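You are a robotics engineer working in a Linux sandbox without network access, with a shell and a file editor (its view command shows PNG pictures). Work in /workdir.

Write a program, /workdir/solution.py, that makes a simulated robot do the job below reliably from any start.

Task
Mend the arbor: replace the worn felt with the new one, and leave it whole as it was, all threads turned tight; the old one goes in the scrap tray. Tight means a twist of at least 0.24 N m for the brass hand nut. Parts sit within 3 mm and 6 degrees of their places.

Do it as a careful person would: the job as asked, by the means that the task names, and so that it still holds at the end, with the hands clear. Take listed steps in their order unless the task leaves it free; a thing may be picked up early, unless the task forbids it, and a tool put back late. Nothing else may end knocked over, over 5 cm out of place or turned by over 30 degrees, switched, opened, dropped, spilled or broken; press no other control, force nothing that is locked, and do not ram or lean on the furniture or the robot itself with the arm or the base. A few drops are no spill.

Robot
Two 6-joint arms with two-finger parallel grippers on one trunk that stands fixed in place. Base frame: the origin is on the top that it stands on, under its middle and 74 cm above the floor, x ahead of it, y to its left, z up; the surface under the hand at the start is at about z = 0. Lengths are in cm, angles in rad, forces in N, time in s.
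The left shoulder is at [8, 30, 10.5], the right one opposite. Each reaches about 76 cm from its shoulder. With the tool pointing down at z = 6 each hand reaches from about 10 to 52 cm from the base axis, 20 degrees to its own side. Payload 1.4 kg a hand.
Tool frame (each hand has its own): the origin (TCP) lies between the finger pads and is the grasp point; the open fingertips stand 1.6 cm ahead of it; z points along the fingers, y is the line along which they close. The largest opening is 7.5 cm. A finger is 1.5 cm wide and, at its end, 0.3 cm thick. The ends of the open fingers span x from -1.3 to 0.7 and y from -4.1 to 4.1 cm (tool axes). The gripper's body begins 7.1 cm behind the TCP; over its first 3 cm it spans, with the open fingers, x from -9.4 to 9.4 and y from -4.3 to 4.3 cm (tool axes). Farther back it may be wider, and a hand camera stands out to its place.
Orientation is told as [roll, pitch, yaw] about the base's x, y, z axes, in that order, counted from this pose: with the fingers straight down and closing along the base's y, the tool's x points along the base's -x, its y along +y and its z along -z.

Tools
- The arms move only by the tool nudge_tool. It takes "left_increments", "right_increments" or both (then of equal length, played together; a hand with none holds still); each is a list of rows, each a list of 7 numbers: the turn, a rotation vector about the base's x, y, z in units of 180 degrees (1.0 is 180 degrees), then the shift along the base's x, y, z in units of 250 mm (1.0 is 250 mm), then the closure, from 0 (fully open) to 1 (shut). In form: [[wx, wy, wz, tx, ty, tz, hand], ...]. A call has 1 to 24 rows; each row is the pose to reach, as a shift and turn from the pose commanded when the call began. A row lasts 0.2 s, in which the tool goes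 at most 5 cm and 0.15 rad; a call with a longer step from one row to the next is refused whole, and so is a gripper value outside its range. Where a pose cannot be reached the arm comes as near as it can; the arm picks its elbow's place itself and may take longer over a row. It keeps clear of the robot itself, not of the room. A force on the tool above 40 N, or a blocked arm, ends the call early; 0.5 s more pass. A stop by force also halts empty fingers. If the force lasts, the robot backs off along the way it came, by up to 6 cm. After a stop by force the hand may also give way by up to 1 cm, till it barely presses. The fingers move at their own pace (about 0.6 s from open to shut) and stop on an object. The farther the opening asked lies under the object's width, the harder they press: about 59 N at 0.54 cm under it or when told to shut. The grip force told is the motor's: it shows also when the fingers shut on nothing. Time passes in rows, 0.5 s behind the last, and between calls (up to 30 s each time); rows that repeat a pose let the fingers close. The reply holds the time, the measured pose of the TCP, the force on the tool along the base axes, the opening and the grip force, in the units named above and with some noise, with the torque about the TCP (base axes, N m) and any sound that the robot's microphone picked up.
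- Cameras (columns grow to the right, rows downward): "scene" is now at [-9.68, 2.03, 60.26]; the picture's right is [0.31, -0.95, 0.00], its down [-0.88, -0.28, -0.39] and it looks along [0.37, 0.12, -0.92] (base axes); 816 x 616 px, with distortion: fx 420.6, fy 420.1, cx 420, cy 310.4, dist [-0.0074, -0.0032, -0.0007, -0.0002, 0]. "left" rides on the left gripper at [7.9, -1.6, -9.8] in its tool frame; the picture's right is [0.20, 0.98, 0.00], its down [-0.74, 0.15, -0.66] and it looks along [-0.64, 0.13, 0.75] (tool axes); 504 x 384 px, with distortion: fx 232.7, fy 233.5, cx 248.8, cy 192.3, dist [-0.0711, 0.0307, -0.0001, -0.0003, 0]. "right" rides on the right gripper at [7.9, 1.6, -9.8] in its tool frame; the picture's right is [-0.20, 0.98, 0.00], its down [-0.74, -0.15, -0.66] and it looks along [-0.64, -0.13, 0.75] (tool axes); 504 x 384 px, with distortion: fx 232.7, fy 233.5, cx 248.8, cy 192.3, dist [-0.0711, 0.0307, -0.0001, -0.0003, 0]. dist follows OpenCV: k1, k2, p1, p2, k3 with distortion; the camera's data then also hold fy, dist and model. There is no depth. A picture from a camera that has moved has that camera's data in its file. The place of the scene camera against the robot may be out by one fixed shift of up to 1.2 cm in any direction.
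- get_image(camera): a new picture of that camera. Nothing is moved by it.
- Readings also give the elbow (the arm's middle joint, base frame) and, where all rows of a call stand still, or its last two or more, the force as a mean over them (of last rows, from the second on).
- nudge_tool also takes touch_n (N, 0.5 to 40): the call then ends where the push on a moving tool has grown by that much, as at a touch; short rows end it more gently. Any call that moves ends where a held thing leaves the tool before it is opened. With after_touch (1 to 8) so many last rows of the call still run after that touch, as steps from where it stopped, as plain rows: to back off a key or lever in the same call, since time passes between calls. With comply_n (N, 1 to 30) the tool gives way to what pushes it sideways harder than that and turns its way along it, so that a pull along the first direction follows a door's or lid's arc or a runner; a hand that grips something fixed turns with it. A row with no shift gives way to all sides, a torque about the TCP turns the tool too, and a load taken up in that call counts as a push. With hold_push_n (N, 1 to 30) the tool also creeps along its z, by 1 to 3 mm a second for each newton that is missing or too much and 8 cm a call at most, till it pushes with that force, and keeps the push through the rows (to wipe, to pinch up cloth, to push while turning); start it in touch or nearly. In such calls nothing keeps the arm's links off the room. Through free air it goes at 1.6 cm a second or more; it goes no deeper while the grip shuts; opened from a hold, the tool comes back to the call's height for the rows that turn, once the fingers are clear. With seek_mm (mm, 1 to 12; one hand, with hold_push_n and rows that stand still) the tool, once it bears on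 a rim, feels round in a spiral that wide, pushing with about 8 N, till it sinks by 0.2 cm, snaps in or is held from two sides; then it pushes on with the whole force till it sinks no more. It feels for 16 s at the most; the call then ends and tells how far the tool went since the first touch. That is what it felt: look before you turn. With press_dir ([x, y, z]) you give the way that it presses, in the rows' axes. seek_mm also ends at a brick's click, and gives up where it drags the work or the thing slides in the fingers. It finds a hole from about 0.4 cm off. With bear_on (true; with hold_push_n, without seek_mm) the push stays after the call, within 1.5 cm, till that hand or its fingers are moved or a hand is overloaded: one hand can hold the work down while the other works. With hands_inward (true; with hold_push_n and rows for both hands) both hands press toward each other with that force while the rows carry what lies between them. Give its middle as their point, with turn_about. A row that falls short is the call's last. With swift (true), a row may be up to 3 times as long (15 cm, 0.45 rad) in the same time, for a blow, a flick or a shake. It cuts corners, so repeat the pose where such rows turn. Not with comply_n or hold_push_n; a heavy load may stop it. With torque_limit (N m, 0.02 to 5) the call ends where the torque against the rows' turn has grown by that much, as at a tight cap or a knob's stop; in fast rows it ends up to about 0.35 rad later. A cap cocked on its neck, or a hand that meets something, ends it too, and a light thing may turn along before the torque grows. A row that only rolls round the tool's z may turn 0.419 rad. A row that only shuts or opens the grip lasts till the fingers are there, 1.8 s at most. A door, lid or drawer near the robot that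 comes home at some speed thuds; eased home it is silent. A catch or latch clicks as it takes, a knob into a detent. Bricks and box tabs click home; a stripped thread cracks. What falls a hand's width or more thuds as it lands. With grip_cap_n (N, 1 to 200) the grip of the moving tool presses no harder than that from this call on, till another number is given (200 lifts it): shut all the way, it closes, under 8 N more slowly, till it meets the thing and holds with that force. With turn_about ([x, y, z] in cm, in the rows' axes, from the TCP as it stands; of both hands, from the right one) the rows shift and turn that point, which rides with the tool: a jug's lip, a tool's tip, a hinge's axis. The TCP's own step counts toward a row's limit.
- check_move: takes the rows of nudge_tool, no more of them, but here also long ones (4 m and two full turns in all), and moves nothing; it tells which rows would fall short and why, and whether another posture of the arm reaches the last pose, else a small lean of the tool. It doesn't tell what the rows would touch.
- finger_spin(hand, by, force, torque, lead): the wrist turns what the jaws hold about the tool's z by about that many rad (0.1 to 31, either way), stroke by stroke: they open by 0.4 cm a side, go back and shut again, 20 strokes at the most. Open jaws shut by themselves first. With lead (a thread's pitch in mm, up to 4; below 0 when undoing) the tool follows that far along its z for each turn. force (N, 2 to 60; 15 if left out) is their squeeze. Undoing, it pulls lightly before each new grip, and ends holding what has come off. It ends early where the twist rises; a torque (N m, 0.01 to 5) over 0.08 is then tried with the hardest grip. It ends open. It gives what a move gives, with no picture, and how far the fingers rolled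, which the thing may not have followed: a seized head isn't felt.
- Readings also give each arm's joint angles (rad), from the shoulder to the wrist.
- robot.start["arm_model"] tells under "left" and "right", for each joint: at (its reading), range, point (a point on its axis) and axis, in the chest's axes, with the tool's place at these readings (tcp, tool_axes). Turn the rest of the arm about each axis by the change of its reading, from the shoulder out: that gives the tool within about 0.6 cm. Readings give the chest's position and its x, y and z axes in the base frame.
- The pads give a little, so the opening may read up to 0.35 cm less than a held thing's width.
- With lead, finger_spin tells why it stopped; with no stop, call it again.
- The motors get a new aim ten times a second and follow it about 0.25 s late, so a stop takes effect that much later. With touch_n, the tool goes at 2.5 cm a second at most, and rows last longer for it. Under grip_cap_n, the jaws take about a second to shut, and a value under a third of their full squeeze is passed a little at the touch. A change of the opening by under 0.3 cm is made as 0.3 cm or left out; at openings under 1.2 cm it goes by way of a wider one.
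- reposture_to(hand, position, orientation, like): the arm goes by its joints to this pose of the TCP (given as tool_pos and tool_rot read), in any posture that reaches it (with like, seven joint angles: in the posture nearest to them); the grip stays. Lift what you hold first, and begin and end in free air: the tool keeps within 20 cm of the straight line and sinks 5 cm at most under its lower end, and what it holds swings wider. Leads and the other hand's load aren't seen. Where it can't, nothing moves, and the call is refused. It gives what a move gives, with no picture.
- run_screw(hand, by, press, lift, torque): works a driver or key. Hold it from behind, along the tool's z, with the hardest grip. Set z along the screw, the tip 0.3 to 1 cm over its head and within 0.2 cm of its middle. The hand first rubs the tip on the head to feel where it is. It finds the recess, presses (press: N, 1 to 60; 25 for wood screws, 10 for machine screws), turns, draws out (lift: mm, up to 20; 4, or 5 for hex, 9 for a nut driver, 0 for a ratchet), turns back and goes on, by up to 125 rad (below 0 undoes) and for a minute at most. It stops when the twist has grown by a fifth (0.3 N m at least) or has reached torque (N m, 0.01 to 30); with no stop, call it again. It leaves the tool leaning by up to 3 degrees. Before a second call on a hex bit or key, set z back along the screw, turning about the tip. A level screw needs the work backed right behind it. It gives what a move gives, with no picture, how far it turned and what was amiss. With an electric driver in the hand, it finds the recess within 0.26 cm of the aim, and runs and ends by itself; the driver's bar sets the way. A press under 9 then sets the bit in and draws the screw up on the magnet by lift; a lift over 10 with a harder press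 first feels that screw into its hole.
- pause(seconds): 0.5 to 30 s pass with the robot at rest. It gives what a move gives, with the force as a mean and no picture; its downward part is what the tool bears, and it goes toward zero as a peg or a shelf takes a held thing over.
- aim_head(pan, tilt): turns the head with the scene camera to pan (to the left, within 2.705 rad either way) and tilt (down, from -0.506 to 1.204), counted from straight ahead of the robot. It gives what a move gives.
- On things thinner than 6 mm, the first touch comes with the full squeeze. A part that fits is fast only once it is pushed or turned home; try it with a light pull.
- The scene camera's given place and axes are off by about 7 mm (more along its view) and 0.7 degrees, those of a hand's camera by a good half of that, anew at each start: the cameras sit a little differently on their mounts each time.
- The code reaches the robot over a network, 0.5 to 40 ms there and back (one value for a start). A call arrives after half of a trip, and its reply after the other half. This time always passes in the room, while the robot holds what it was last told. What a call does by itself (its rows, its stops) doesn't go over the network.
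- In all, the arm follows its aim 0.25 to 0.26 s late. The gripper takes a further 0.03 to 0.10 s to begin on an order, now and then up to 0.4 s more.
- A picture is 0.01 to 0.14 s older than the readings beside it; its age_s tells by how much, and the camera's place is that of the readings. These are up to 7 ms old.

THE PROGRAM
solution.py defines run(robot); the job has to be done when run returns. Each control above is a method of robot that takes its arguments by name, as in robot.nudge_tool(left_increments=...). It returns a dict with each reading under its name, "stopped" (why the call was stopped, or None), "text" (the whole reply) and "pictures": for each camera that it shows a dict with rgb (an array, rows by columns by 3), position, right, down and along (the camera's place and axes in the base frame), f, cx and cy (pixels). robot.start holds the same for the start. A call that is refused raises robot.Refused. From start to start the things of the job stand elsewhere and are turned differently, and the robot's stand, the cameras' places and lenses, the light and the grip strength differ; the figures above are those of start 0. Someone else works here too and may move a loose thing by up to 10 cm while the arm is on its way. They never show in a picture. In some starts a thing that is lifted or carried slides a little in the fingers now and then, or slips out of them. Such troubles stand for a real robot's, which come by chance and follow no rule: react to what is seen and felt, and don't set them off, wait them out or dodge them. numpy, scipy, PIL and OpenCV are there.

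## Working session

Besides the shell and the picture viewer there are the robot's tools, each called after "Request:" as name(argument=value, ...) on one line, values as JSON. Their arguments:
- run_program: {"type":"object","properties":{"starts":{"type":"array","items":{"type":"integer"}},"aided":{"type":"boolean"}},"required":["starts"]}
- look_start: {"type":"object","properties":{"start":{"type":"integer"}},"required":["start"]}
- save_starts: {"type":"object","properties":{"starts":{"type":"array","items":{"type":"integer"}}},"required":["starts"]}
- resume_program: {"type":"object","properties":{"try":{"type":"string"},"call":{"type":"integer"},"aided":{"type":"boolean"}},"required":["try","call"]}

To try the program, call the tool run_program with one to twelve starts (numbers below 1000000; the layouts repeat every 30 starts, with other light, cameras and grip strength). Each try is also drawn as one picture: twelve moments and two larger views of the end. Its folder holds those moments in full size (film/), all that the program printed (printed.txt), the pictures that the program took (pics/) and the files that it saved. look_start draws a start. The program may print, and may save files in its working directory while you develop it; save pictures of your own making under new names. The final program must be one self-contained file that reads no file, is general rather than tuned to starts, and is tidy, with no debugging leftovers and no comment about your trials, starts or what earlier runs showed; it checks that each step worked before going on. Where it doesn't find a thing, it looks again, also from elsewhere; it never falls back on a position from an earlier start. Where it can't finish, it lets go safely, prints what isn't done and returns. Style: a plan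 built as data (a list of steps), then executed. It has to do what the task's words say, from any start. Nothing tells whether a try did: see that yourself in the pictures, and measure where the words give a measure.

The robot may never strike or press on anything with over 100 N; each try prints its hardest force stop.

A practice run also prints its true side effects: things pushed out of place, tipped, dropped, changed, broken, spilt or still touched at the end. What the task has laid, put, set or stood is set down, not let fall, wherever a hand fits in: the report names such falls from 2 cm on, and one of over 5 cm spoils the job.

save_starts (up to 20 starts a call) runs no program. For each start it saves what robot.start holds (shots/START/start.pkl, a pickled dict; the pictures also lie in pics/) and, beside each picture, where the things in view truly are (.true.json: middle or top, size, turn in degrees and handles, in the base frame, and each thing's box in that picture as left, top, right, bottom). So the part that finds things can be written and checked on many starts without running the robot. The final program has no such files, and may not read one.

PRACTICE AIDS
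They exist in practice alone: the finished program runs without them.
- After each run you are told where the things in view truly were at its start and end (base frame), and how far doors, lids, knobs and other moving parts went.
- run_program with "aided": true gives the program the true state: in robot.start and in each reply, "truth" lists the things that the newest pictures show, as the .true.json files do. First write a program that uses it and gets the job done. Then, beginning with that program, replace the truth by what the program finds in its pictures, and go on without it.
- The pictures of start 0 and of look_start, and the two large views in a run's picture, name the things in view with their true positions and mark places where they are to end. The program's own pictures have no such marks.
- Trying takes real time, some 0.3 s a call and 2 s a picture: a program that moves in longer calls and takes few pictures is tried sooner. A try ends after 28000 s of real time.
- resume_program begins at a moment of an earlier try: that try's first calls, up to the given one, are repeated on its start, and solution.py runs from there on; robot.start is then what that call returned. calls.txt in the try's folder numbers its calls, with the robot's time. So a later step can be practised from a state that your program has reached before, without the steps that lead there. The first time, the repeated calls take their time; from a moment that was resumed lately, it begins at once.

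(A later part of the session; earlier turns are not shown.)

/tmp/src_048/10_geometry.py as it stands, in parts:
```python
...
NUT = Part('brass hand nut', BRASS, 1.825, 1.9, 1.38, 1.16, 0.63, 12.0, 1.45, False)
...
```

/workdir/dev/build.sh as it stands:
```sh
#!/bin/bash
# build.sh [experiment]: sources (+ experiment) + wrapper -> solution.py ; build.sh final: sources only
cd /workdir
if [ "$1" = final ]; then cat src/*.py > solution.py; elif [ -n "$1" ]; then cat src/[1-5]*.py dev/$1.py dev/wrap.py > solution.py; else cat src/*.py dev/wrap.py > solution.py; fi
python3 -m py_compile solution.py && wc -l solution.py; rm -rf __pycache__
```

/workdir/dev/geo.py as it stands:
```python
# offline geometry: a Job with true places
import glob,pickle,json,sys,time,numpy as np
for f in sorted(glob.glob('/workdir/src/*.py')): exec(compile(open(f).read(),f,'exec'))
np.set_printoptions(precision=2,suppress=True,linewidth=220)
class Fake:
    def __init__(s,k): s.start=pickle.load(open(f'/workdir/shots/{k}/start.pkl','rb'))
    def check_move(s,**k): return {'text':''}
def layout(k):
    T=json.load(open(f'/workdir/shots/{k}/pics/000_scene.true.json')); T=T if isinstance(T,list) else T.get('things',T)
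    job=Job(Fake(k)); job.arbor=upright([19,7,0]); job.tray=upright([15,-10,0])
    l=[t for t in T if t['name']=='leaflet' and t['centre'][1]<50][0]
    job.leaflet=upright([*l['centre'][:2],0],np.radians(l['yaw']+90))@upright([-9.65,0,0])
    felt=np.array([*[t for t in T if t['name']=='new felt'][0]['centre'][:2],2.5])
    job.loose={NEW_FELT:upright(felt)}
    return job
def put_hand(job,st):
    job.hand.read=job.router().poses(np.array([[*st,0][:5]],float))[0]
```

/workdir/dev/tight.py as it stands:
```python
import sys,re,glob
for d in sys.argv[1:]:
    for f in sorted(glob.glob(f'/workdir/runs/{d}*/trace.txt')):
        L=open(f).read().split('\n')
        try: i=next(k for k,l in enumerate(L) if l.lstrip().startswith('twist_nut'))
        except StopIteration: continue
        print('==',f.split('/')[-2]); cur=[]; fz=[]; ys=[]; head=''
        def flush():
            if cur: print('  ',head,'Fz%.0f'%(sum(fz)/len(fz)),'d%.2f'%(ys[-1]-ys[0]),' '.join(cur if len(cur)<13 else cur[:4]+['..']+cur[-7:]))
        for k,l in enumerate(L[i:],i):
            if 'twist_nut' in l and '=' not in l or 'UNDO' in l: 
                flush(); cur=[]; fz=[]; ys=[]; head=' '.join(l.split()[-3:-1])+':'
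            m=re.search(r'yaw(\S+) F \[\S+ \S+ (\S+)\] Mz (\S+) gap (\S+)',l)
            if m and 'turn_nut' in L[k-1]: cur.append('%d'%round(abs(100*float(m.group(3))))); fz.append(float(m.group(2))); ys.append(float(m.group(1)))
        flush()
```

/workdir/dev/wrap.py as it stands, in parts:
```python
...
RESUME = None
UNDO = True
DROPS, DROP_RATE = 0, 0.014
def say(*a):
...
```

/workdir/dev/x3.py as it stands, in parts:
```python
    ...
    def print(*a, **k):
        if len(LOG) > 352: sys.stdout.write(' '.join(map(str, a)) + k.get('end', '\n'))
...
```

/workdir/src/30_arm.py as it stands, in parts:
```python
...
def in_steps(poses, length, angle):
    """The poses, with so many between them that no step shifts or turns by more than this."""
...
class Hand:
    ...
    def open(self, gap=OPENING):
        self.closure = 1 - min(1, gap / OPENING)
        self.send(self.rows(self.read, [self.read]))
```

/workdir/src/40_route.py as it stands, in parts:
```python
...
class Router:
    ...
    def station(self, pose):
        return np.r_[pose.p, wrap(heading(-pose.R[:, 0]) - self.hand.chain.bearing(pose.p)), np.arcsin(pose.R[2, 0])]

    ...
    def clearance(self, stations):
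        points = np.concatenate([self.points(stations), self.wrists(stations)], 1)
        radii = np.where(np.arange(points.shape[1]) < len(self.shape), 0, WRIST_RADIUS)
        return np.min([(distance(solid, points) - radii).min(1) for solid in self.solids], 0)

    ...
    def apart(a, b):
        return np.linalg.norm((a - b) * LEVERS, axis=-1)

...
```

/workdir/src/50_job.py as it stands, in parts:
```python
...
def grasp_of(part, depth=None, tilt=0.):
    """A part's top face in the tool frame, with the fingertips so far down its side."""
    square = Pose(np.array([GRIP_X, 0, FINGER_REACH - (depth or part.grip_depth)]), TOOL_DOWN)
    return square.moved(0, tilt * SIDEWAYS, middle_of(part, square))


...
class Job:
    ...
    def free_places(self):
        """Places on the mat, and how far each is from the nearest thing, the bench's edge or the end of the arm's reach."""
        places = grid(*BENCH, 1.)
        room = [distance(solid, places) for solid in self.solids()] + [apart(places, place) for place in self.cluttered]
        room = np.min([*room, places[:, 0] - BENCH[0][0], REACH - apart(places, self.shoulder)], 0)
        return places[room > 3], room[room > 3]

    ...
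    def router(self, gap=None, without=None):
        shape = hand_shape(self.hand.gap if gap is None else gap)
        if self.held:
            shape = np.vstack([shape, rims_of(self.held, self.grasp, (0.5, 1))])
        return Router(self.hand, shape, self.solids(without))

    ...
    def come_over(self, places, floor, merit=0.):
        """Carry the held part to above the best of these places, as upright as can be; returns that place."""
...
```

```bash
cd /workdir; cat > /tmp/g2.py <<'EOF'
exec(open('/workdir/dev/geo.py').read())
for k in map(int,sys.argv[1:]):
    job=layout(k); out=[]; hand=job.hand; t0=time.time(); job.loose={}; del job.stack[NUT]
    def go(*way,**kw):
        R=job.router(); st=np.array([R.station(p) for p in in_steps([hand.tool,*way],.7,.1)]); room=R.clearance(st)
        hand.read=way[-1]; out.append('(%.1f r%.1f)'%(room.min(),st[-1,3]))
    hand.go=go
    for tilt in (1.57,-1.57):
        put_hand(job,[16,20,7.5,0]); job.held,job.grasp,hand.gap=NUT,grasp_of(NUT,None,tilt),3.5
        try:
            places, room = job.free_places(); merit = np.minimum(room, 7) - 0.3 * apart(places, job.arbor.p); best = np.argsort(-merit)[:120:3]
            out.append(job.come_over(places[best],0.,merit[best])[:2])
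        except Trouble as e: out.append('FAIL %s'%e)
    print(k,*out,'%.0fs'%(time.time()-t0),flush=True)
EOF
OMP_NUM_THREADS=1 python3 /tmp/g2.py $(seq 0 29) | paste - - ; sed -i 's/^DROPS, DROP_RATE = 0,/DROPS, DROP_RATE = 2,/; s/^UNDO = True/UNDO = False/' dev/wrap.py; dev/build.sh
```

```text
0 (1.0 r-0.8) [20. 20.] (1.0 r1.2) [19. 20.] 3s	1 (1.0 r-0.8) [22. 20.] (1.0 r1.6) [19. 20.] 2s
2 (1.0 r-0.8) [22. 20.] (1.0 r1.6) [19. 20.] 2s	3 (1.0 r-0.8) [22. 20.] (1.0 r1.6) [19. 20.] 2s
4 (1.0 r-0.8) [22. 20.] (1.0 r1.6) [19. 20.] 2s	5 (1.0 r-0.8) [22. 20.] (1.0 r1.6) [17. 21.] 2s
6 (1.0 r-0.8) [22. 20.] (1.0 r1.6) [19. 20.] 2s	7 (1.0 r-0.8) [22. 20.] (1.0 r1.6) [18. 23.] 2s
8 (0.9 r-1.2) [19. 20.] (1.0 r1.6) [19. 24.] 2s	9 (1.0 r-0.8) [22. 20.] (1.0 r-1.6) [ 3. 12.] 3s
10 (1.0 r-0.8) [20. 20.] (1.0 r1.6) [20. 22.] 2s	11 (1.0 r-0.8) [22. 20.] (1.0 r1.6) [19. 24.] 2s
12 (1.0 r-0.8) [22. 20.] (1.0 r1.6) [19. 20.] 2s	13 (1.0 r-0.8) [22. 20.] (1.0 r1.6) [18. 21.] 2s
14 (1.0 r-0.8) [ 7. 10.] (1.0 r-1.6) [ 3. 12.] 3s	15 (1.0 r-0.8) [22. 20.] (1.0 r1.6) [19. 20.] 2s
16 (1.0 r-0.8) [20. 20.] (1.0 r-1.6) [ 5. 11.] 3s	17 (1.0 r-1.6) [17. 20.] (1.0 r1.6) [17. 20.] 3s
18 (1.0 r-0.8) [22. 20.] (1.0 r-1.6) [ 4. 12.] 3s	19 (1.0 r-0.8) [ 7. 10.] (1.0 r1.2) [17. 24.] 2s
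20 (1.0 r-0.8) [22. 20.] (1.0 r1.6) [19. 24.] 2s	21 (1.0 r-1.2) [18. 20.] (1.0 r1.2) [18. 25.] 3s
22 (1.0 r-0.8) [22. 20.] (1.0 r1.6) [19. 20.] 2s	23 (1.0 r-0.8) [22. 20.] (1.0 r1.6) [19. 20.] 2s
24 (1.0 r-0.8) [22. 20.] (1.0 r1.6) [19. 20.] 2s	25 (0.9 r-1.2) [19. 20.] (1.0 r1.6) [18. 21.] 3s
26 (1.0 r-0.8) [22. 20.] (1.0 r1.6) [18. 21.] 3s	27 (1.0 r-0.8) [22. 20.] (1.0 r1.6) [19. 20.] 2s
28 (0.9 r-1.2) [19. 20.] (1.0 r1.6) [19. 23.] 3s	29 (1.0 r-0.8) [22. 20.] (1.0 r1.6) [20. 23.] 2s
1715 solution.py
```

Request:
run_program(starts=[17,27,28,29,6,18,23,19,8,13,21,9], aided=true)

```text
start 17: the program ran to its end; ended at 821 s after 521 calls; force stops 0; side effects: none; picture: runs/050_start17/film.png
truly, at the start (base frame, cm): new felt middle [22.9, 29.7, 1.3], turned 160.0 degrees; steel flange middle [19.0, 7.0, 11.5], turned -90.0 degrees; brass hand nut middle [19.0, 7.0, 12.9], turned -90.0 degrees; worn felt middle [19.0, 7.0, 9.7], turned -90.0 degrees; tray top [15.0, -10.0, 0.4], turned -90.0 degrees; dial gauge middle [23.0, 50.0, 6.2], turned -90.0 degrees; leaflet middle [37.7, -2.5, 13.3], turned -80.0 degrees; gauge holder middle [23.0, 50.0, 2.4], turned -90.0 degrees; scrap tray middle [15.0, -10.0, 1.5], turned -90.0 degrees; black clamp knob middle [9.0, 45.0, 1.1], turned 90.0 degrees; leaflet middle [41.9, 68.0, 13.3], turned -90.0 degrees; blue gauge arm middle [10.4, 53.0, 1.2], turned -86.0 degrees
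truly, at the end (base frame, cm): new felt middle [19.0, 7.0, 9.6], turned 67.0 degrees; steel flange middle [19.0, 7.0, 11.4], turned -46.0 degrees; brass hand nut middle [19.0, 7.0, 12.9], turned 88.0 degrees; worn felt middle [14.6, -10.4, 1.7], turned -107.0 degrees; tray top [15.0, -10.0, 0.4], turned -90.0 degrees; dial gauge middle [23.0, 50.0, 6.2], turned -90.0 degrees; gauge holder middle [23.0, 50.0, 2.4], turned -90.0 degrees; leaflet middle [37.7, -2.5, 13.3], turned -80.0 degrees; scrap tray middle [15.0, -10.0, 1.5], turned -90.0 degrees; granite gauge stand middle [18.0, 68.0, 9.1], turned -90.0 degrees
put the new felt on the spindle: the part slipped out of the fingers
put the new felt on the spindle: the part slipped out of the fingers
put the flange back: the part slipped out of the fingers
screw the nut down: the brass hand nut is not where it should be
tighten the nut: the nut does not stay tight
The arbor is mended.
calls 520 real 1038 cpu 33 troubles ['TROUBLE in pick_up the part slipped out of the fingers [(0.98, 84), (0.94, 84), (0.06, 64)', 'TROUBLE in steer the brass hand nut is not where it should be [(0.86, 119), (0.58, 164)]']

start 27: the program ran to its end; ended at 590 s after 345 calls; force stops 0; side effects: none; picture: runs/050_start27/film.png
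truly, at the start (base frame, cm): new felt middle [10.1, 12.6, 1.3], turned 11.0 degrees; steel flange middle [19.0, 7.0, 11.5], turned -90.0 degrees; brass hand nut middle [19.0, 7.0, 12.9], turned -90.0 degrees; worn felt middle [19.0, 7.0, 9.7], turned -90.0 degrees; tray top [15.0, -10.0, 0.4], turned -90.0 degrees; gauge holder middle [23.0, 50.0, 2.4], turned -90.0 degrees; leaflet middle [45.2, 5.1, 13.3], turned -89.0 degrees; black clamp knob middle [9.0, 45.0, 1.1], turned 90.0 degrees; scrap tray middle [15.0, -10.0, 1.5], turned -90.0 degrees; leaflet middle [41.9, 68.0, 13.3], turned -90.0 degrees
truly, at the end (base frame, cm): new felt middle [19.0, 7.0, 9.6], turned 91.0 degrees; steel flange middle [19.0, 7.0, 11.4], turned -89.0 degrees; brass hand nut middle [19.0, 7.0, 12.9], turned 137.0 degrees; worn felt middle [15.1, -9.7, 1.7], turned -130.0 degrees; tray top [15.0, -10.0, 0.4], turned -90.0 degrees; leaflet middle [45.2, 5.1, 13.3], turned -89.0 degrees; gauge holder middle [23.0, 50.0, 2.4], turned -90.0 degrees; black clamp knob middle [9.0, 45.0, 1.1], turned 90.0 degrees; scrap tray middle [15.0, -10.0, 1.5], turned -90.0 degrees
The arbor is mended.
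calls 346 real 712 cpu 21 troubles []

start 28: the program ran to its end; ended at 656 s after 379 calls; force stops 0; side effects: none; picture: runs/050_start28/film.png
truly, at the start (base frame, cm): new felt middle [16.2, 18.3, 1.3], turned -88.0 degrees; steel flange middle [19.0, 7.0, 11.5], turned -90.0 degrees; brass hand nut middle [19.0, 7.0, 12.9], turned -90.0 degrees; worn felt middle [19.0, 7.0, 9.7], turned -90.0 degrees; tray top [15.0, -10.0, 0.4], turned -90.0 degrees; dial gauge middle [23.0, 50.0, 6.2], turned -90.0 degrees; gauge holder middle [23.0, 50.0, 2.4], turned -90.0 degrees; leaflet middle [38.0, 2.7, 13.3], turned -89.0 degrees; scrap tray middle [15.0, -10.0, 1.5], turned -90.0 degrees; black clamp knob middle [9.0, 45.0, 1.1], turned 90.0 degrees; leaflet middle [41.9, 68.0, 13.3], turned -90.0 degrees; blue gauge arm middle [10.4, 53.0, 1.2], turned -86.0 degrees; granite gauge stand middle [18.0, 68.0, 9.1], turned -90.0 degrees
truly, at the end (base frame, cm): new felt middle [19.0, 7.0, 9.6], turned 178.0 degrees; steel flange middle [19.0, 7.0, 11.4], turned -103.0 degrees; brass hand nut middle [19.0, 7.0, 12.9], turned 133.0 degrees; worn felt middle [15.2, -9.7, 1.7], turned -131.0 degrees; tray top [15.0, -10.0, 0.4], turned -90.0 degrees; leaflet middle [38.0, 2.7, 13.3], turned -89.0 degrees; dial gauge middle [23.0, 50.0, 6.2], turned -90.0 degrees; gauge holder middle [23.0, 50.0, 2.4], turned -90.0 degrees; scrap tray middle [15.0, -10.0, 1.5], turned -90.0 degrees
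take off the flange and lay it aside: the part slipped out of the fingers
put the worn felt in the scrap tray: the part slipped out of the fingers
The arbor is mended.
calls 378 real 811 cpu 26 troubles ['TROUBLE in come_above the part slipped out of the fingers []', 'TROUBLE in lift_off the part slipped out of the fingers []']

start 29: the program ran to its end; ended at 694 s after 407 calls; force stops 0; side effects: none; picture: runs/050_start29/film.png
truly, at the start (base frame, cm): new felt middle [10.0, 12.0, 1.3], turned 170.0 degrees; steel flange middle [19.0, 7.0, 11.5], turned -90.0 degrees; brass hand nut middle [19.0, 7.0, 12.9], turned -90.0 degrees; worn felt middle [19.0, 7.0, 9.7], turned -90.0 degrees; tray top [15.0, -10.0, 0.4], turned -90.0 degrees; leaflet middle [41.5, 10.4, 13.3], turned -94.0 degrees; gauge holder middle [23.0, 50.0, 2.4], turned -90.0 degrees; black clamp knob middle [9.0, 45.0, 1.1], turned 90.0 degrees; blue gauge arm middle [10.4, 53.0, 1.2], turned -86.0 degrees; scrap tray middle [15.0, -10.0, 1.5], turned -90.0 degrees; leaflet middle [41.9, 68.0, 13.3], turned -90.0 degrees
truly, at the end (base frame, cm): new felt middle [19.0, 7.0, 9.6], turned -115.0 degrees; steel flange middle [19.0, 7.0, 11.4], turned -78.0 degrees; brass hand nut middle [19.0, 7.0, 12.9], turned -109.0 degrees; worn felt middle [14.6, -10.8, 1.7], turned -107.0 degrees; tray top [15.0, -10.0, 0.4], turned -90.0 degrees; leaflet middle [41.5, 10.4, 13.3], turned -94.0 degrees; dial gauge middle [23.0, 50.0, 6.2], turned -90.0 degrees; black clamp knob middle [9.0, 45.0, 1.1], turned 90.0 degrees; gauge holder middle [23.0, 50.0, 2.4], turned -90.0 degrees; scrap tray middle [15.0, -10.0, 1.5], turned -90.0 degrees; blue gauge arm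 middle [10.4, 53.0, 1.2], turned -86.0 degrees
screw the nut down: the part slipped out of the fingers
screw the nut down: the brass hand nut lies otherwise than it seemed
screw the nut down: the brass hand nut lies otherwise than it seemed
screw the nut down: the brass hand nut lies slanted in the fingers
screw the nut down: the brass hand nut lies slanted in the fingers
The arbor is mended.
calls 407 real 842 cpu 37 troubles ['TROUBLE in travel the part slipped out of the fingers []', 'TROUBLE in steer the brass hand nut lies otherwise than it seemed [(0.86, 117), (0.74, 161', 'TROUBLE in steer the brass hand nut lies otherwise than it seemed [(0.45, 117), (0.33, 118']

start 6: the program ran to its end; ended at 761 s after 422 calls; force stops 0; side effects: none; picture: runs/050_start6/film.png
truly, at the start (base frame, cm): new felt middle [26.2, 25.4, 1.3], turned -79.0 degrees; steel flange middle [19.0, 7.0, 11.5], turned -90.0 degrees; brass hand nut middle [19.0, 7.0, 12.9], turned -90.0 degrees; worn felt middle [19.0, 7.0, 9.7], turned -90.0 degrees; tray top [15.0, -10.0, 0.4], turned -90.0 degrees; gauge holder middle [23.0, 50.0, 2.4], turned -90.0 degrees; black clamp knob middle [9.0, 45.0, 1.1], turned 90.0 degrees; leaflet middle [45.1, 4.1, 13.3], turned -86.0 degrees; blue gauge arm middle [10.4, 53.0, 1.2], turned -86.0 degrees; scrap tray middle [15.0, -10.0, 1.5], turned -90.0 degrees; leaflet middle [41.9, 68.0, 13.3], turned -90.0 degrees; granite gauge stand middle [18.0, 68.0, 9.1], turned -90.0 degrees
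truly, at the end (base frame, cm): new felt middle [19.0, 7.0, 9.6], turned -69.0 degrees; steel flange middle [19.0, 7.0, 11.4], turned -94.0 degrees; brass hand nut middle [19.0, 7.0, 12.9], turned -108.0 degrees; worn felt middle [14.9, -9.9, 1.7], turned -130.0 degrees; tray top [15.0, -10.0, 0.4], turned -90.0 degrees; leaflet middle [45.1, 4.1, 13.3], turned -86.0 degrees; gauge holder middle [23.0, 50.0, 2.4], turned -90.0 degrees; black clamp knob middle [9.0, 45.0, 1.1], turned 90.0 degrees; scrap tray middle [15.0, -10.0, 1.5], turned -90.0 degrees; blue gauge arm middle [10.4, 53.0, 1.2], turned -86.0 degrees
unscrew the nut and lay it aside: the part slipped out of the fingers
unscrew the nut and lay it aside: the brass hand nut lies slanted in the fingers
unscrew the nut and lay it aside: the brass hand nut lies slanted in the fingers
unscrew the nut and lay it aside: the part slipped out of the fingers
The arbor is mended.
calls 421 real 967 cpu 112 troubles ['TROUBLE in set_down the part slipped out of the fingers []', 'TROUBLE in come_above the part slipped out of the fingers []']

start 18: the program ran to its end; ended at 572 s after 212 calls; force stops 0; side effects: none; picture: runs/050_start18/film.png
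truly, at the start (base frame, cm): new felt middle [17.6, 19.5, 1.3], turned 21.0 degrees; steel flange middle [19.0, 7.0, 11.5], turned -90.0 degrees; brass hand nut middle [19.0, 7.0, 12.9], turned -90.0 degrees; worn felt middle [19.0, 7.0, 9.7], turned -90.0 degrees; tray top [15.0, -10.0, 0.4], turned -90.0 degrees; leaflet middle [43.7, 18.0, 13.3], turned -76.0 degrees; gauge holder middle [23.0, 50.0, 2.4], turned -90.0 degrees; black clamp knob middle [9.0, 45.0, 1.1], turned 90.0 degrees; scrap tray middle [15.0, -10.0, 1.5], turned -90.0 degrees; blue gauge arm middle [10.4, 53.0, 1.2], turned -86.0 degrees; leaflet middle [41.9, 68.0, 13.3], turned -90.0 degrees; granite gauge stand middle [18.0, 68.0, 9.1], turned -90.0 degrees
truly, at the end (base frame, cm): new felt middle [17.6, 19.5, 1.3], turned 21.0 degrees; steel flange middle [19.0, 7.0, 11.5], turned -90.0 degrees; brass hand nut middle [19.3, 7.8, 13.6], turned -130.0 degrees; worn felt middle [19.0, 7.0, 9.7], turned -90.0 degrees; tray top [15.0, -10.0, 0.4], turned -90.0 degrees; scrap tray middle [15.0, -10.0, 1.5], turned -90.0 degrees; leaflet middle [43.7, 18.0, 13.3], turned -76.0 degrees
unscrew the nut and lay it aside: the brass hand nut does not show in its place on the spindle
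unscrew the nut and lay it aside: the brass hand nut is not where it should be
unscrew the nut and lay it aside: the hand cannot get down there
unscrew the nut and lay it aside: the hand cannot get down there
unscrew the nut and lay it aside: the hand cannot get down there
unscrew the nut and lay it aside: the brass hand nut is not where it should be
unscrew the nut and lay it aside: the brass hand nut is not where it should be
unscrew the nut and lay it aside: the hand cannot get down there
unscrew the nut and lay it aside: the brass hand nut is not where it should be
unscrew the nut and lay it aside: the brass hand nut is not where it should be
unscrew the nut and lay it aside: the brass hand nut is not where it should be
unscrew the nut and lay it aside: the brass hand nut is not where it should be
unscrew the nut and lay it aside: the hand cannot get down there
unscrew the nut and lay it aside: the hand cannot get down there
unscrew the nut and lay it aside: the hand cannot get down there
Not done: unscrew the nut and lay it aside; take off the flange and lay it aside; put the worn felt in the scrap tray; put the new felt on the spindle; put the flange back; screw the nut down; tighten the nut; take the hand away
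calls 213 real 810 cpu 272 troubles ['TROUBLE in regrip_nut the brass hand nut does not show in its place on the spindle [(0.16,', 'TROUBLE in steer the brass hand nut is not where it should be []', 'TROUBLE in come_above the hand cannot get down there []', 'TROUBLE in come_above the hand cannot get down there []', 'TROUBLE in come_above the hand cannot get down there []', 'TROUBLE in steer the brass hand nut is not where it should be [(0.98, 120), (0.98, 120)]']

start 23: the program ran to its end; ended at 839 s after 524 calls; force stops 1, the hardest at 40 N; side effects: none; picture: runs/050_start23/film.png
truly, at the start (base frame, cm): new felt middle [19.3, 20.7, 1.3], turned 142.0 degrees; steel flange middle [19.0, 7.0, 11.5], turned -90.0 degrees; brass hand nut middle [19.0, 7.0, 12.9], turned -90.0 degrees; worn felt middle [19.0, 7.0, 9.7], turned -90.0 degrees; tray top [15.0, -10.0, 0.4], turned -90.0 degrees; leaflet middle [45.1, 16.5, 13.3], turned -110.0 degrees; dial gauge middle [23.0, 50.0, 6.2], turned -90.0 degrees; gauge holder middle [23.0, 50.0, 2.4], turned -90.0 degrees; scrap tray middle [15.0, -10.0, 1.5], turned -90.0 degrees; black clamp knob middle [9.0, 45.0, 1.1], turned 90.0 degrees; leaflet middle [41.9, 68.0, 13.3], turned -90.0 degrees; blue gauge arm middle [10.4, 53.0, 1.2], turned -86.0 degrees
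truly, at the end (base frame, cm): new felt middle [19.0, 7.0, 9.6], turned 89.0 degrees; steel flange middle [19.0, 7.0, 11.4], turned -91.0 degrees; brass hand nut middle [19.0, 7.0, 12.9], turned 134.0 degrees; worn felt middle [15.1, -9.8, 1.7], turned -119.0 degrees; tray top [15.0, -10.0, 0.4], turned -90.0 degrees; leaflet middle [45.1, 16.5, 13.3], turned -110.0 degrees; gauge holder middle [23.0, 50.0, 2.4], turned -90.0 degrees; black clamp knob middle [9.0, 45.0, 1.1], turned 90.0 degrees; scrap tray middle [15.0, -10.0, 1.5], turned -90.0 degrees; blue gauge arm middle [10.4, 53.0, 1.2], turned -86.0 degrees; leaflet middle [41.9, 68.0, 13.3], turned -90.0 degrees; granite gauge stand middle [18.0, 68.0, 9.1], turned -90.0 degrees
put the worn felt in the scrap tray: the part slipped out of the fingers
put the worn felt in the scrap tray: the part slipped out of the fingers
tighten the nut: the nut does not stay tight
The arbor is mended.
calls 523 real 1044 cpu 29 troubles ['TROUBLE in set_down the part slipped out of the fingers []', 'TROUBLE in set_down the part slipped out of the fingers []']

start 19: the program ran to its end; ended at 749 s after 454 calls; force stops 0; side effects: none; picture: runs/050_start19/film.png
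truly, at the start (base frame, cm): new felt middle [2.6, 10.6, 1.3], turned -62.0 degrees; steel flange middle [19.0, 7.0, 11.5], turned -90.0 degrees; brass hand nut middle [19.0, 7.0, 12.9], turned -90.0 degrees; worn felt middle [19.0, 7.0, 9.7], turned -90.0 degrees; tray top [15.0, -10.0, 0.4], turned -90.0 degrees; dial gauge middle [23.0, 50.0, 6.2], turned -90.0 degrees; gauge holder middle [23.0, 50.0, 2.4], turned -90.0 degrees; leaflet middle [34.1, -0.9, 13.3], turned -88.0 degrees; scrap tray middle [15.0, -10.0, 1.5], turned -90.0 degrees; black clamp knob middle [9.0, 45.0, 1.1], turned 90.0 degrees; leaflet middle [41.9, 68.0, 13.3], turned -90.0 degrees; blue gauge arm middle [10.4, 53.0, 1.2], turned -86.0 degrees; granite gauge stand middle [18.0, 68.0, 9.1], turned -90.0 degrees
truly, at the end (base frame, cm): new felt middle [19.0, 7.0, 9.6], turned -144.0 degrees; steel flange middle [19.0, 7.0, 11.4], turned -88.0 degrees; brass hand nut middle [19.0, 7.0, 12.9], turned -169.0 degrees; worn felt middle [14.7, -9.6, 1.7], turned -129.0 degrees; tray top [15.0, -10.0, 0.4], turned -90.0 degrees; dial gauge middle [23.0, 50.0, 6.2], turned -90.0 degrees; gauge holder middle [23.0, 50.0, 2.4], turned -90.0 degrees; leaflet middle [34.1, -0.9, 13.3], turned -88.0 degrees; scrap tray middle [15.0, -10.0, 1.5], turned -90.0 degrees; granite gauge stand middle [18.0, 68.0, 9.1], turned -90.0 degrees; leaflet middle [41.9, 68.0, 13.3], turned -90.0 degrees
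put the flange back: the part slipped out of the fingers
screw the nut down: the part slipped out of the fingers
screw the nut down: the brass hand nut lies slanted in the fingers
screw the nut down: the brass hand nut lies slanted in the fingers
screw the nut down: the brass hand nut lies slanted in the fingers
The arbor is mended.
calls 453 real 897 cpu 39 troubles ['TROUBLE in travel the part slipped out of the fingers []', 'TROUBLE in travel the part slipped out of the fingers []']

start 8: the program ran to its end; ended at 624 s after 370 calls; force stops 0; side effects: none; picture: runs/050_start8/film.png
truly, at the start (base frame, cm): new felt middle [11.8, 13.5, 1.3], turned -159.0 degrees; steel flange middle [19.0, 7.0, 11.5], turned -90.0 degrees; brass hand nut middle [19.0, 7.0, 12.9], turned -90.0 degrees; worn felt middle [19.0, 7.0, 9.7], turned -90.0 degrees; tray top [15.0, -10.0, 0.4], turned -90.0 degrees; dial gauge middle [23.0, 50.0, 6.2], turned -90.0 degrees; gauge holder middle [23.0, 50.0, 2.4], turned -90.0 degrees; black clamp knob middle [9.0, 45.0, 1.1], turned 90.0 degrees; blue gauge arm middle [10.4, 53.0, 1.2], turned -86.0 degrees; leaflet middle [41.9, 68.0, 13.3], turned -90.0 degrees; scrap tray middle [15.0, -10.0, 1.5], turned -90.0 degrees; leaflet middle [41.5, 5.6, 13.3], turned -82.0 degrees; granite gauge stand middle [18.0, 68.0, 9.1], turned -90.0 degrees
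truly, at the end (base frame, cm): new felt middle [19.0, 7.0, 9.6], turned -56.0 degrees; steel flange middle [19.0, 7.0, 11.4], turned -92.0 degrees; brass hand nut middle [19.0, 7.0, 12.9], turned 150.0 degrees; worn felt middle [15.0, -10.3, 1.7], turned -130.0 degrees; tray top [15.0, -10.0, 0.4], turned -90.0 degrees; leaflet middle [41.5, 5.6, 13.3], turned -82.0 degrees; dial gauge middle [23.0, 50.0, 6.2], turned -90.0 degrees; black clamp knob middle [9.0, 45.0, 1.1], turned 90.0 degrees; scrap tray middle [15.0, -10.0, 1.5], turned -90.0 degrees; gauge holder middle [23.0, 50.0, 2.4], turned -90.0 degrees; blue gauge arm middle [10.4, 53.0, 1.2], turned -86.0 degrees
put the flange back: the part slipped out of the fingers
put the flange back: the part slipped out of the fingers
The arbor is mended.
calls 369 real 720 cpu 25 troubles ['TROUBLE in steer the part slipped out of the fingers [(0.88, 90), (0.88, 90), (0.95, 144)]', 'TROUBLE in steer the part slipped out of the fingers [(0.89, 94), (0.9, 93), (0.93, 144)]']

start 13: the program ran to its end; ended at 783 s after 485 calls; force stops 0; side effects: none; picture: runs/050_start13/film.png
truly, at the start (base frame, cm): new felt middle [10.9, 8.8, 1.3], turned 133.0 degrees; steel flange middle [19.0, 7.0, 11.5], turned -90.0 degrees; brass hand nut middle [19.0, 7.0, 12.9], turned -90.0 degrees; worn felt middle [19.0, 7.0, 9.7], turned -90.0 degrees; tray top [15.0, -10.0, 0.4], turned -90.0 degrees; gauge holder middle [23.0, 50.0, 2.4], turned -90.0 degrees; black clamp knob middle [9.0, 45.0, 1.1], turned 90.0 degrees; leaflet middle [40.4, 2.6, 13.3], turned -96.0 degrees; blue gauge arm middle [10.4, 53.0, 1.2], turned -86.0 degrees; scrap tray middle [15.0, -10.0, 1.5], turned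 -90.0 degrees; leaflet middle [41.9, 68.0, 13.3], turned -90.0 degrees
truly, at the end (base frame, cm): new felt middle [19.0, 7.0, 9.6], turned 50.0 degrees; steel flange middle [19.0, 7.0, 11.4], turned -85.0 degrees; brass hand nut middle [19.0, 7.0, 12.9], turned -138.0 degrees; worn felt middle [14.9, -9.7, 1.7], turned -130.0 degrees; tray top [15.0, -10.0, 0.4], turned -90.0 degrees; leaflet middle [40.4, 2.6, 13.3], turned -96.0 degrees; dial gauge middle [23.0, 50.0, 6.2], turned -90.0 degrees; gauge holder middle [23.0, 50.0, 2.4], turned -90.0 degrees; black clamp knob middle [9.0, 45.0, 1.1], turned 90.0 degrees; scrap tray middle [15.0, -10.0, 1.5], turned -90.0 degrees; blue gauge arm middle [10.4, 53.0, 1.2], turned -86.0 degrees
put the new felt on the spindle: the new felt is not where it should be
put the new felt on the spindle: the part slipped out of the fingers
put the new felt on the spindle: the new felt lies slanted in the fingers
tighten the nut: the nut does not stay tight
The arbor is mended.
calls 485 real 962 cpu 35 troubles ['TROUBLE in steer the new felt is not where it should be [(0.93, 117)]', 'TROUBLE in travel the part slipped out of the fingers []']

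start 21: the program ran to its end; ended at 599 s after 343 calls; force stops 0; side effects: none; picture: runs/050_start21/film.png
truly, at the start (base frame, cm): new felt middle [8.8, 10.5, 1.3], turned 45.0 degrees; steel flange middle [19.0, 7.0, 11.5], turned -90.0 degrees; brass hand nut middle [19.0, 7.0, 12.9], turned -90.0 degrees; worn felt middle [19.0, 7.0, 9.7], turned -90.0 degrees; tray top [15.0, -10.0, 0.4], turned -90.0 degrees; dial gauge middle [23.0, 50.0, 6.2], turned -90.0 degrees; leaflet middle [39.0, 3.4, 13.3], turned -82.0 degrees; gauge holder middle [23.0, 50.0, 2.4], turned -90.0 degrees; scrap tray middle [15.0, -10.0, 1.5], turned -90.0 degrees; black clamp knob middle [9.0, 45.0, 1.1], turned 90.0 degrees; leaflet middle [41.9, 68.0, 13.3], turned -90.0 degrees; blue gauge arm middle [10.4, 53.0, 1.2], turned -86.0 degrees; granite gauge stand middle [18.0, 68.0, 9.1], turned -90.0 degrees
truly, at the end (base frame, cm): new felt middle [19.0, 7.0, 9.6], turned 101.0 degrees; steel flange middle [19.0, 7.0, 11.4], turned -74.0 degrees; brass hand nut middle [19.0, 7.0, 12.9], turned 161.0 degrees; worn felt middle [15.0, -10.2, 1.7], turned -107.0 degrees; tray top [15.0, -10.0, 0.4], turned -90.0 degrees; leaflet middle [39.0, 3.4, 13.3], turned -82.0 degrees; dial gauge middle [23.0, 50.0, 6.2], turned -90.0 degrees; black clamp knob middle [9.0, 45.0, 1.1], turned 90.0 degrees; gauge holder middle [23.0, 50.0, 2.4], turned -90.0 degrees; scrap tray middle [15.0, -10.0, 1.5], turned -90.0 degrees; blue gauge arm middle [10.4, 53.0, 1.2], turned -86.0 degrees
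The arbor is mended.
calls 344 real 698 cpu 22 troubles []

start 9: the program ran to its end; ended at 586 s after 333 calls; force stops 0; side effects: none; picture: runs/050_start9/film.png
truly, at the start (base frame, cm): new felt middle [23.9, 21.9, 1.3], turned 114.0 degrees; steel flange middle [19.0, 7.0, 11.5], turned -90.0 degrees; brass hand nut middle [19.0, 7.0, 12.9], turned -90.0 degrees; worn felt middle [19.0, 7.0, 9.7], turned -90.0 degrees; tray top [15.0, -10.0, 0.4], turned -90.0 degrees; leaflet middle [42.4, 17.3, 13.3], turned -83.0 degrees; gauge holder middle [23.0, 50.0, 2.4], turned -90.0 degrees; black clamp knob middle [9.0, 45.0, 1.1], turned 90.0 degrees; blue gauge arm middle [10.4, 53.0, 1.2], turned -86.0 degrees; scrap tray middle [15.0, -10.0, 1.5], turned -90.0 degrees; leaflet middle [41.9, 68.0, 13.3], turned -90.0 degrees; granite gauge stand middle [18.0, 68.0, 9.1], turned -90.0 degrees
truly, at the end (base frame, cm): new felt middle [19.0, 7.0, 9.6], turned 137.0 degrees; steel flange middle [19.0, 7.0, 11.4], turned -73.0 degrees; brass hand nut middle [19.0, 7.0, 12.9], turned 132.0 degrees; worn felt middle [15.0, -9.9, 1.7], turned -130.0 degrees; tray top [15.0, -10.0, 0.4], turned -90.0 degrees; leaflet middle [42.4, 17.3, 13.3], turned -83.0 degrees; dial gauge middle [23.0, 50.0, 6.2], turned -90.0 degrees; black clamp knob middle [9.0, 45.0, 1.1], turned 90.0 degrees; gauge holder middle [23.0, 50.0, 2.4], turned -90.0 degrees; scrap tray middle [15.0, -10.0, 1.5], turned -90.0 degrees; blue gauge arm middle [10.4, 53.0, 1.2], turned -86.0 degrees
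The arbor is mended.
calls 334 real 676 cpu 21 troubles []
```

```bash
cd /workdir; n=$(grep -n "TROUBLE" runs/050_start18/trace.txt | head -1 | cut -d: -f1); head -n $((n+12)) runs/050_start18/trace.txt | tail -n 52 | cut -c1-200; python3 dev/tight.py 050 | cut -c1-130
```

```text
   #73 t153 n2 d [-0.01  0.01 -0.6 ] w0.00 -> [19.92  8.7  14.95] yaw0.543 F [2.7, -5.0, 1.1] Mz -0.14 gap 3.42
 nut_comes_off = False
 regrip_nut -1.60
    #74 t154 n1 d [0. 0. 0.] w0.00 -> [19.88  8.67 14.93] yaw0.541 F [2.1, -2.4, 2.0] Mz 0.01 gap 4.92
   #75 t159 n24 d [ 0.42  0.35 -0.08] w3.08 -> [19.99  9.22 14.91] yaw-2.640 F [1.9, -1.5, 0.4] Mz 0.05 gap 4.92
    #76 pic left [('brass', [19.0, 7.0, 13.8], 0)]
    arbor [ 0.05  0.07 -0.01] tilt[-0.1 -0.1] [(0.9, 145)] tool [18.71  7.05 15.03]
   gauge 14.84 (0.94, 54) of 3
   #77 t160 n1 d [ 0.48 -0.02 -0.07] w-0.01 -> [20.49  9.2  14.87] yaw-2.657 F [-0.6, 0.6, -0.3] Mz 0.03 gap 4.92
    #78 pic left
    arbor [ 0.09  0.06 -0.06] tilt[-0.  -0.1] [(0.94, 146)] tool [19.18  7.01 15.05]
   gauge 14.87 (0.97, 62) of 3
    #79 t161 n1 d [0. 0. 0.] w0.00 -> [20.5   9.23 14.88] yaw-2.657 F [-0.6, 0.3, -0.4] Mz 0.04 gap 3.48
 turn_nut 3.20
   #80 t166 n23 d [-0.78 -0.3   0.32] w-3.07 -> [19.75  8.61 15.07] yaw0.539 F [-1.2, 0.2, -0.6] Mz -0.11 gap 3.45
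 nut_comes_off
   #81 t168 n3 d [ 0.01 -0.01  0.57] w0.00 -> [19.73  8.63 15.1 ] yaw0.539 F [-0.2, -1.0, -2.7] Mz -0.08 gap 3.45
   #82 t168 n2 d [-0.01  0.01 -0.6 ] w0.00 -> [19.79  8.61 15.05] yaw0.541 F [1.9, -4.3, 2.1] Mz -0.13 gap 3.45
 nut_comes_off = False
 regrip_nut -1.60
    #83 t169 n1 d [0. 0. 0.] w0.00 -> [19.83  8.64 15.04] yaw0.539 F [3.0, -2.3, 1.7] Mz 0.02 gap 4.95
   #84 t174 n23 d [ 0.48  0.39 -0.11] w3.08 -> [20.28  9.19 15.01] yaw-2.635 F [2.6, -4.8, 2.1] Mz 0.03 gap 4.95
    #85 pic left [('brass', [19.0, 7.0, 13.9], 0)]
    arbor [-0.    0.07 -0.03] tilt[-0.  -0.1] [(0.93, 147)] tool [18.97  7.   15.15]
   gauge 14.95 (0.92, 60) of 3
   #86 t175 n1 d [ 0.21  0.03 -0.09] w-0.01 -> [20.42  9.19 14.95] yaw-2.653 F [0.4, -3.4, 1.8] Mz 0.06 gap 4.95
    #87 t177 n1 d [0. 0. 0.] w0.00 -> [20.44  9.2  14.95] yaw-2.658 F [-0.1, -2.1, 0.7] Mz 0.02 gap 3.45
 turn_nut 3.20
   #88 t182 n23 d [-0.78 -0.29  0.31] w-3.07 -> [19.78  8.74 15.2 ] yaw0.543 F [-1.0, -0.7, 0.4] Mz -0.08 gap 3.42
 nut_comes_off
   #89 t183 n3 d [ 0.01 -0.01  0.56] w0.00 -> [19.55  9.05 15.53] yaw0.545 F [0.2, 0.0, -2.1] Mz 0.05 gap 3.42
   #90 t184 n2 d [-0.01  0.01 -0.6 ] w0.00 -> [19.55  9.03 15.46] yaw0.543 F [1.7, -2.9, 4.4] Mz 0.08 gap 3.42
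 nut_comes_off = False
 regrip_nut -1.60
    #91 t185 n1 d [0. 0. 0.] w0.00 -> [19.59  9.03 15.41] yaw0.543 F [0.4, -1.5, 1.3] Mz 0.01 gap 4.92
   #92 t190 n23 d [ 0.72  0.   -0.4 ] w3.08 -> [20.38  9.22 14.87] yaw-2.643 F [0.0, -3.8, 0.9] Mz 0.04 gap 4.95
    #93 pic left [('brass', [19.3, 7.8, 13.6], 50)]
    arbor [ 0.07  0.05 -0.04] tilt[-0.  -0.1] [(0.92, 147)] tool [19.08  7.03 15.01]
   gauge 15.04 (0.24, 55) of 3
   TROUBLE in regrip_nut the brass hand nut does not show in its place on the spindle [(0.16, 56), (0.16, 61), (0.24, 55)]
recover . brass hand nut
  #94 t191 n1 d [0. 0. 0.] w0.00 -> [20.34  9.19 14.84] yaw-2.648 F [0.0, -1.1, 0.8] Mz 0.01 gap 7.5
  #95 t192 n3 d [ 0.04 -0.05  1.92] w-0.00 -> [20.39  9.08 16.65] yaw-2.649 F [1.1, 0.0, -0.2] Mz -0.02 gap 7.5
on_spindle brass hand nut
 travel (19.06,6.91,17.10,0)
   #96 t195 n12 d [-0.32 -0.12  0.45] w1.60 -> [20.05  8.98 17.17] yaw-1.052 F [0.7, 1.2, -0.3] Mz -0.07 gap 7.5
   #97 pic left
   arbor [-0.   -0.24  0.02] tilt[0.2 0.3] [(0.88, 148)] tool [19.04  6.84 17.13]
  gauge -1.00 (0.23, 64) of 6
on_spindle = False
 #98 pic left
 find brass hand nut [28.05  0.25  1.83] axis[-0.89  0.46  0.  ] [(0.74, 61), (0.7, 60), (0.61, 51)] 60
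== 050_start13
   0.65 0.90: Fz8 d-0.02 16 32 43 57 72
   -0.42 -1.20: Fz-7 d0.35 1 4 0 7 .. 2 1 7 3 3 6 7
   0.60 0.00: Fz3 d0.73 9 11 9 3 .. 59 72 10 7 8 3 14
   0.65 0.90: Fz6 d-0.00 18 32 45 68
   -0.42 -1.20: Fz-8 d0.09 10 4 11 6 17 23 36 42 46
   0.60 0.00: Fz2 d-0.06 11 3 21 26 45 48 47 62
== 050_start17
   0.65 0.90: Fz6 d-0.00 27 39 54 68
   -0.42 -1.20: Fz-7 d0.35 7 6 5 4 .. 9 8 5 6 8 10 4
   0.60 0.00: Fz3 d0.98 3 5 11 7 .. 48 75 6 6 5 9 6
   0.65 0.90: Fz8 d-0.03 1 23 36 57 59 80
   -0.42 -1.20: Fz-2 d0.06 7 7 25 25 30 39 50
   0.60 0.00: Fz-0 d-0.02 8 15 30 43 66
== 050_start19
   0.65 0.90: Fz6 d-0.02 11 33 42 58 76
   -0.42 -1.20: Fz-8 d0.08 1 7 9 15 27 34 42 51
   0.60 0.00: Fz3 d-0.06 8 18 30 35 44 58 59 75
== 050_start21
   0.65 0.90: Fz7 d-0.01 21 32 44 64 72
   -0.42 -1.20: Fz-7 d0.01 17 29 37 56
   0.60 0.00: Fz1 d-0.05 2 12 29 35 45 57 65
== 050_start23
   0.65 0.90: Fz6 d-0.04 11 27 47 57 59 65 85
   -0.42 -1.20: Fz-8 d0.35 1 3 6 4 .. 1 2 2 1 1 4 7
   0.60 0.00: Fz2 d1.87 14 9 8 3 .. 88 9 9 6 5 8 18
   0.65 0.90: Fz6 d-0.50 6 8 7 12 .. 7 9 16 16 40 49 66
   -0.42 -1.20: Fz-6 d0.05 6 6 13 14 29 44
   0.60 0.00: Fz3 d-0.09 8 11 11 33 41 42 56 57 68
== 050_start27
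   0.65 0.90: Fz6 d-0.01 14 31 41 72
   -0.42 -1.20: Fz-5 d0.06 7 5 9 30 37 41 47
   0.60 0.00: Fz0 d-0.05 3 17 29 33 42 56 67
== 050_start28
   0.65 0.90: Fz7 d-0.03 11 30 36 60 56 74
   -0.42 -1.20: Fz-8 d0.04 9 1 13 20 39 45
   0.60 0.00: Fz1 d-0.05 10 24 34 44 55 60 72
== 050_start29
   0.65 0.90: Fz7 d-0.02 17 39 44 58 67
   -0.42 -1.20: Fz-8 d0.06 0 8 18 27 36 42 48
   0.60 0.00: Fz1 d-0.07 3 13 28 35 49 56 56 72
== 050_start6
   0.65 0.90: Fz7 d-0.01 11 29 46 63 82
   -0.42 -1.20: Fz-8 d0.07 6 11 14 23 32 37 44
   0.60 0.00: Fz1 d-0.04 11 22 28 49 46 70
== 050_start8
   0.65 0.90: Fz7 d-0.26 14 26 42 56 .. 19 28 41 48 57 58 75
   -0.42 -1.20: Fz-10 d0.04 2 10 15 28 46
   0.60 0.00: Fz0 d-0.01 7 34 42 62
== 050_start9
   0.65 0.90: Fz7 d-0.01 19 34 40 61 71
   -0.42 -1.20: Fz-8 d0.08 0 8 8 20 36 34 40 51
   0.60 0.00: Fz1 d-0.07 2 13 17 31 39 51 60 64
```

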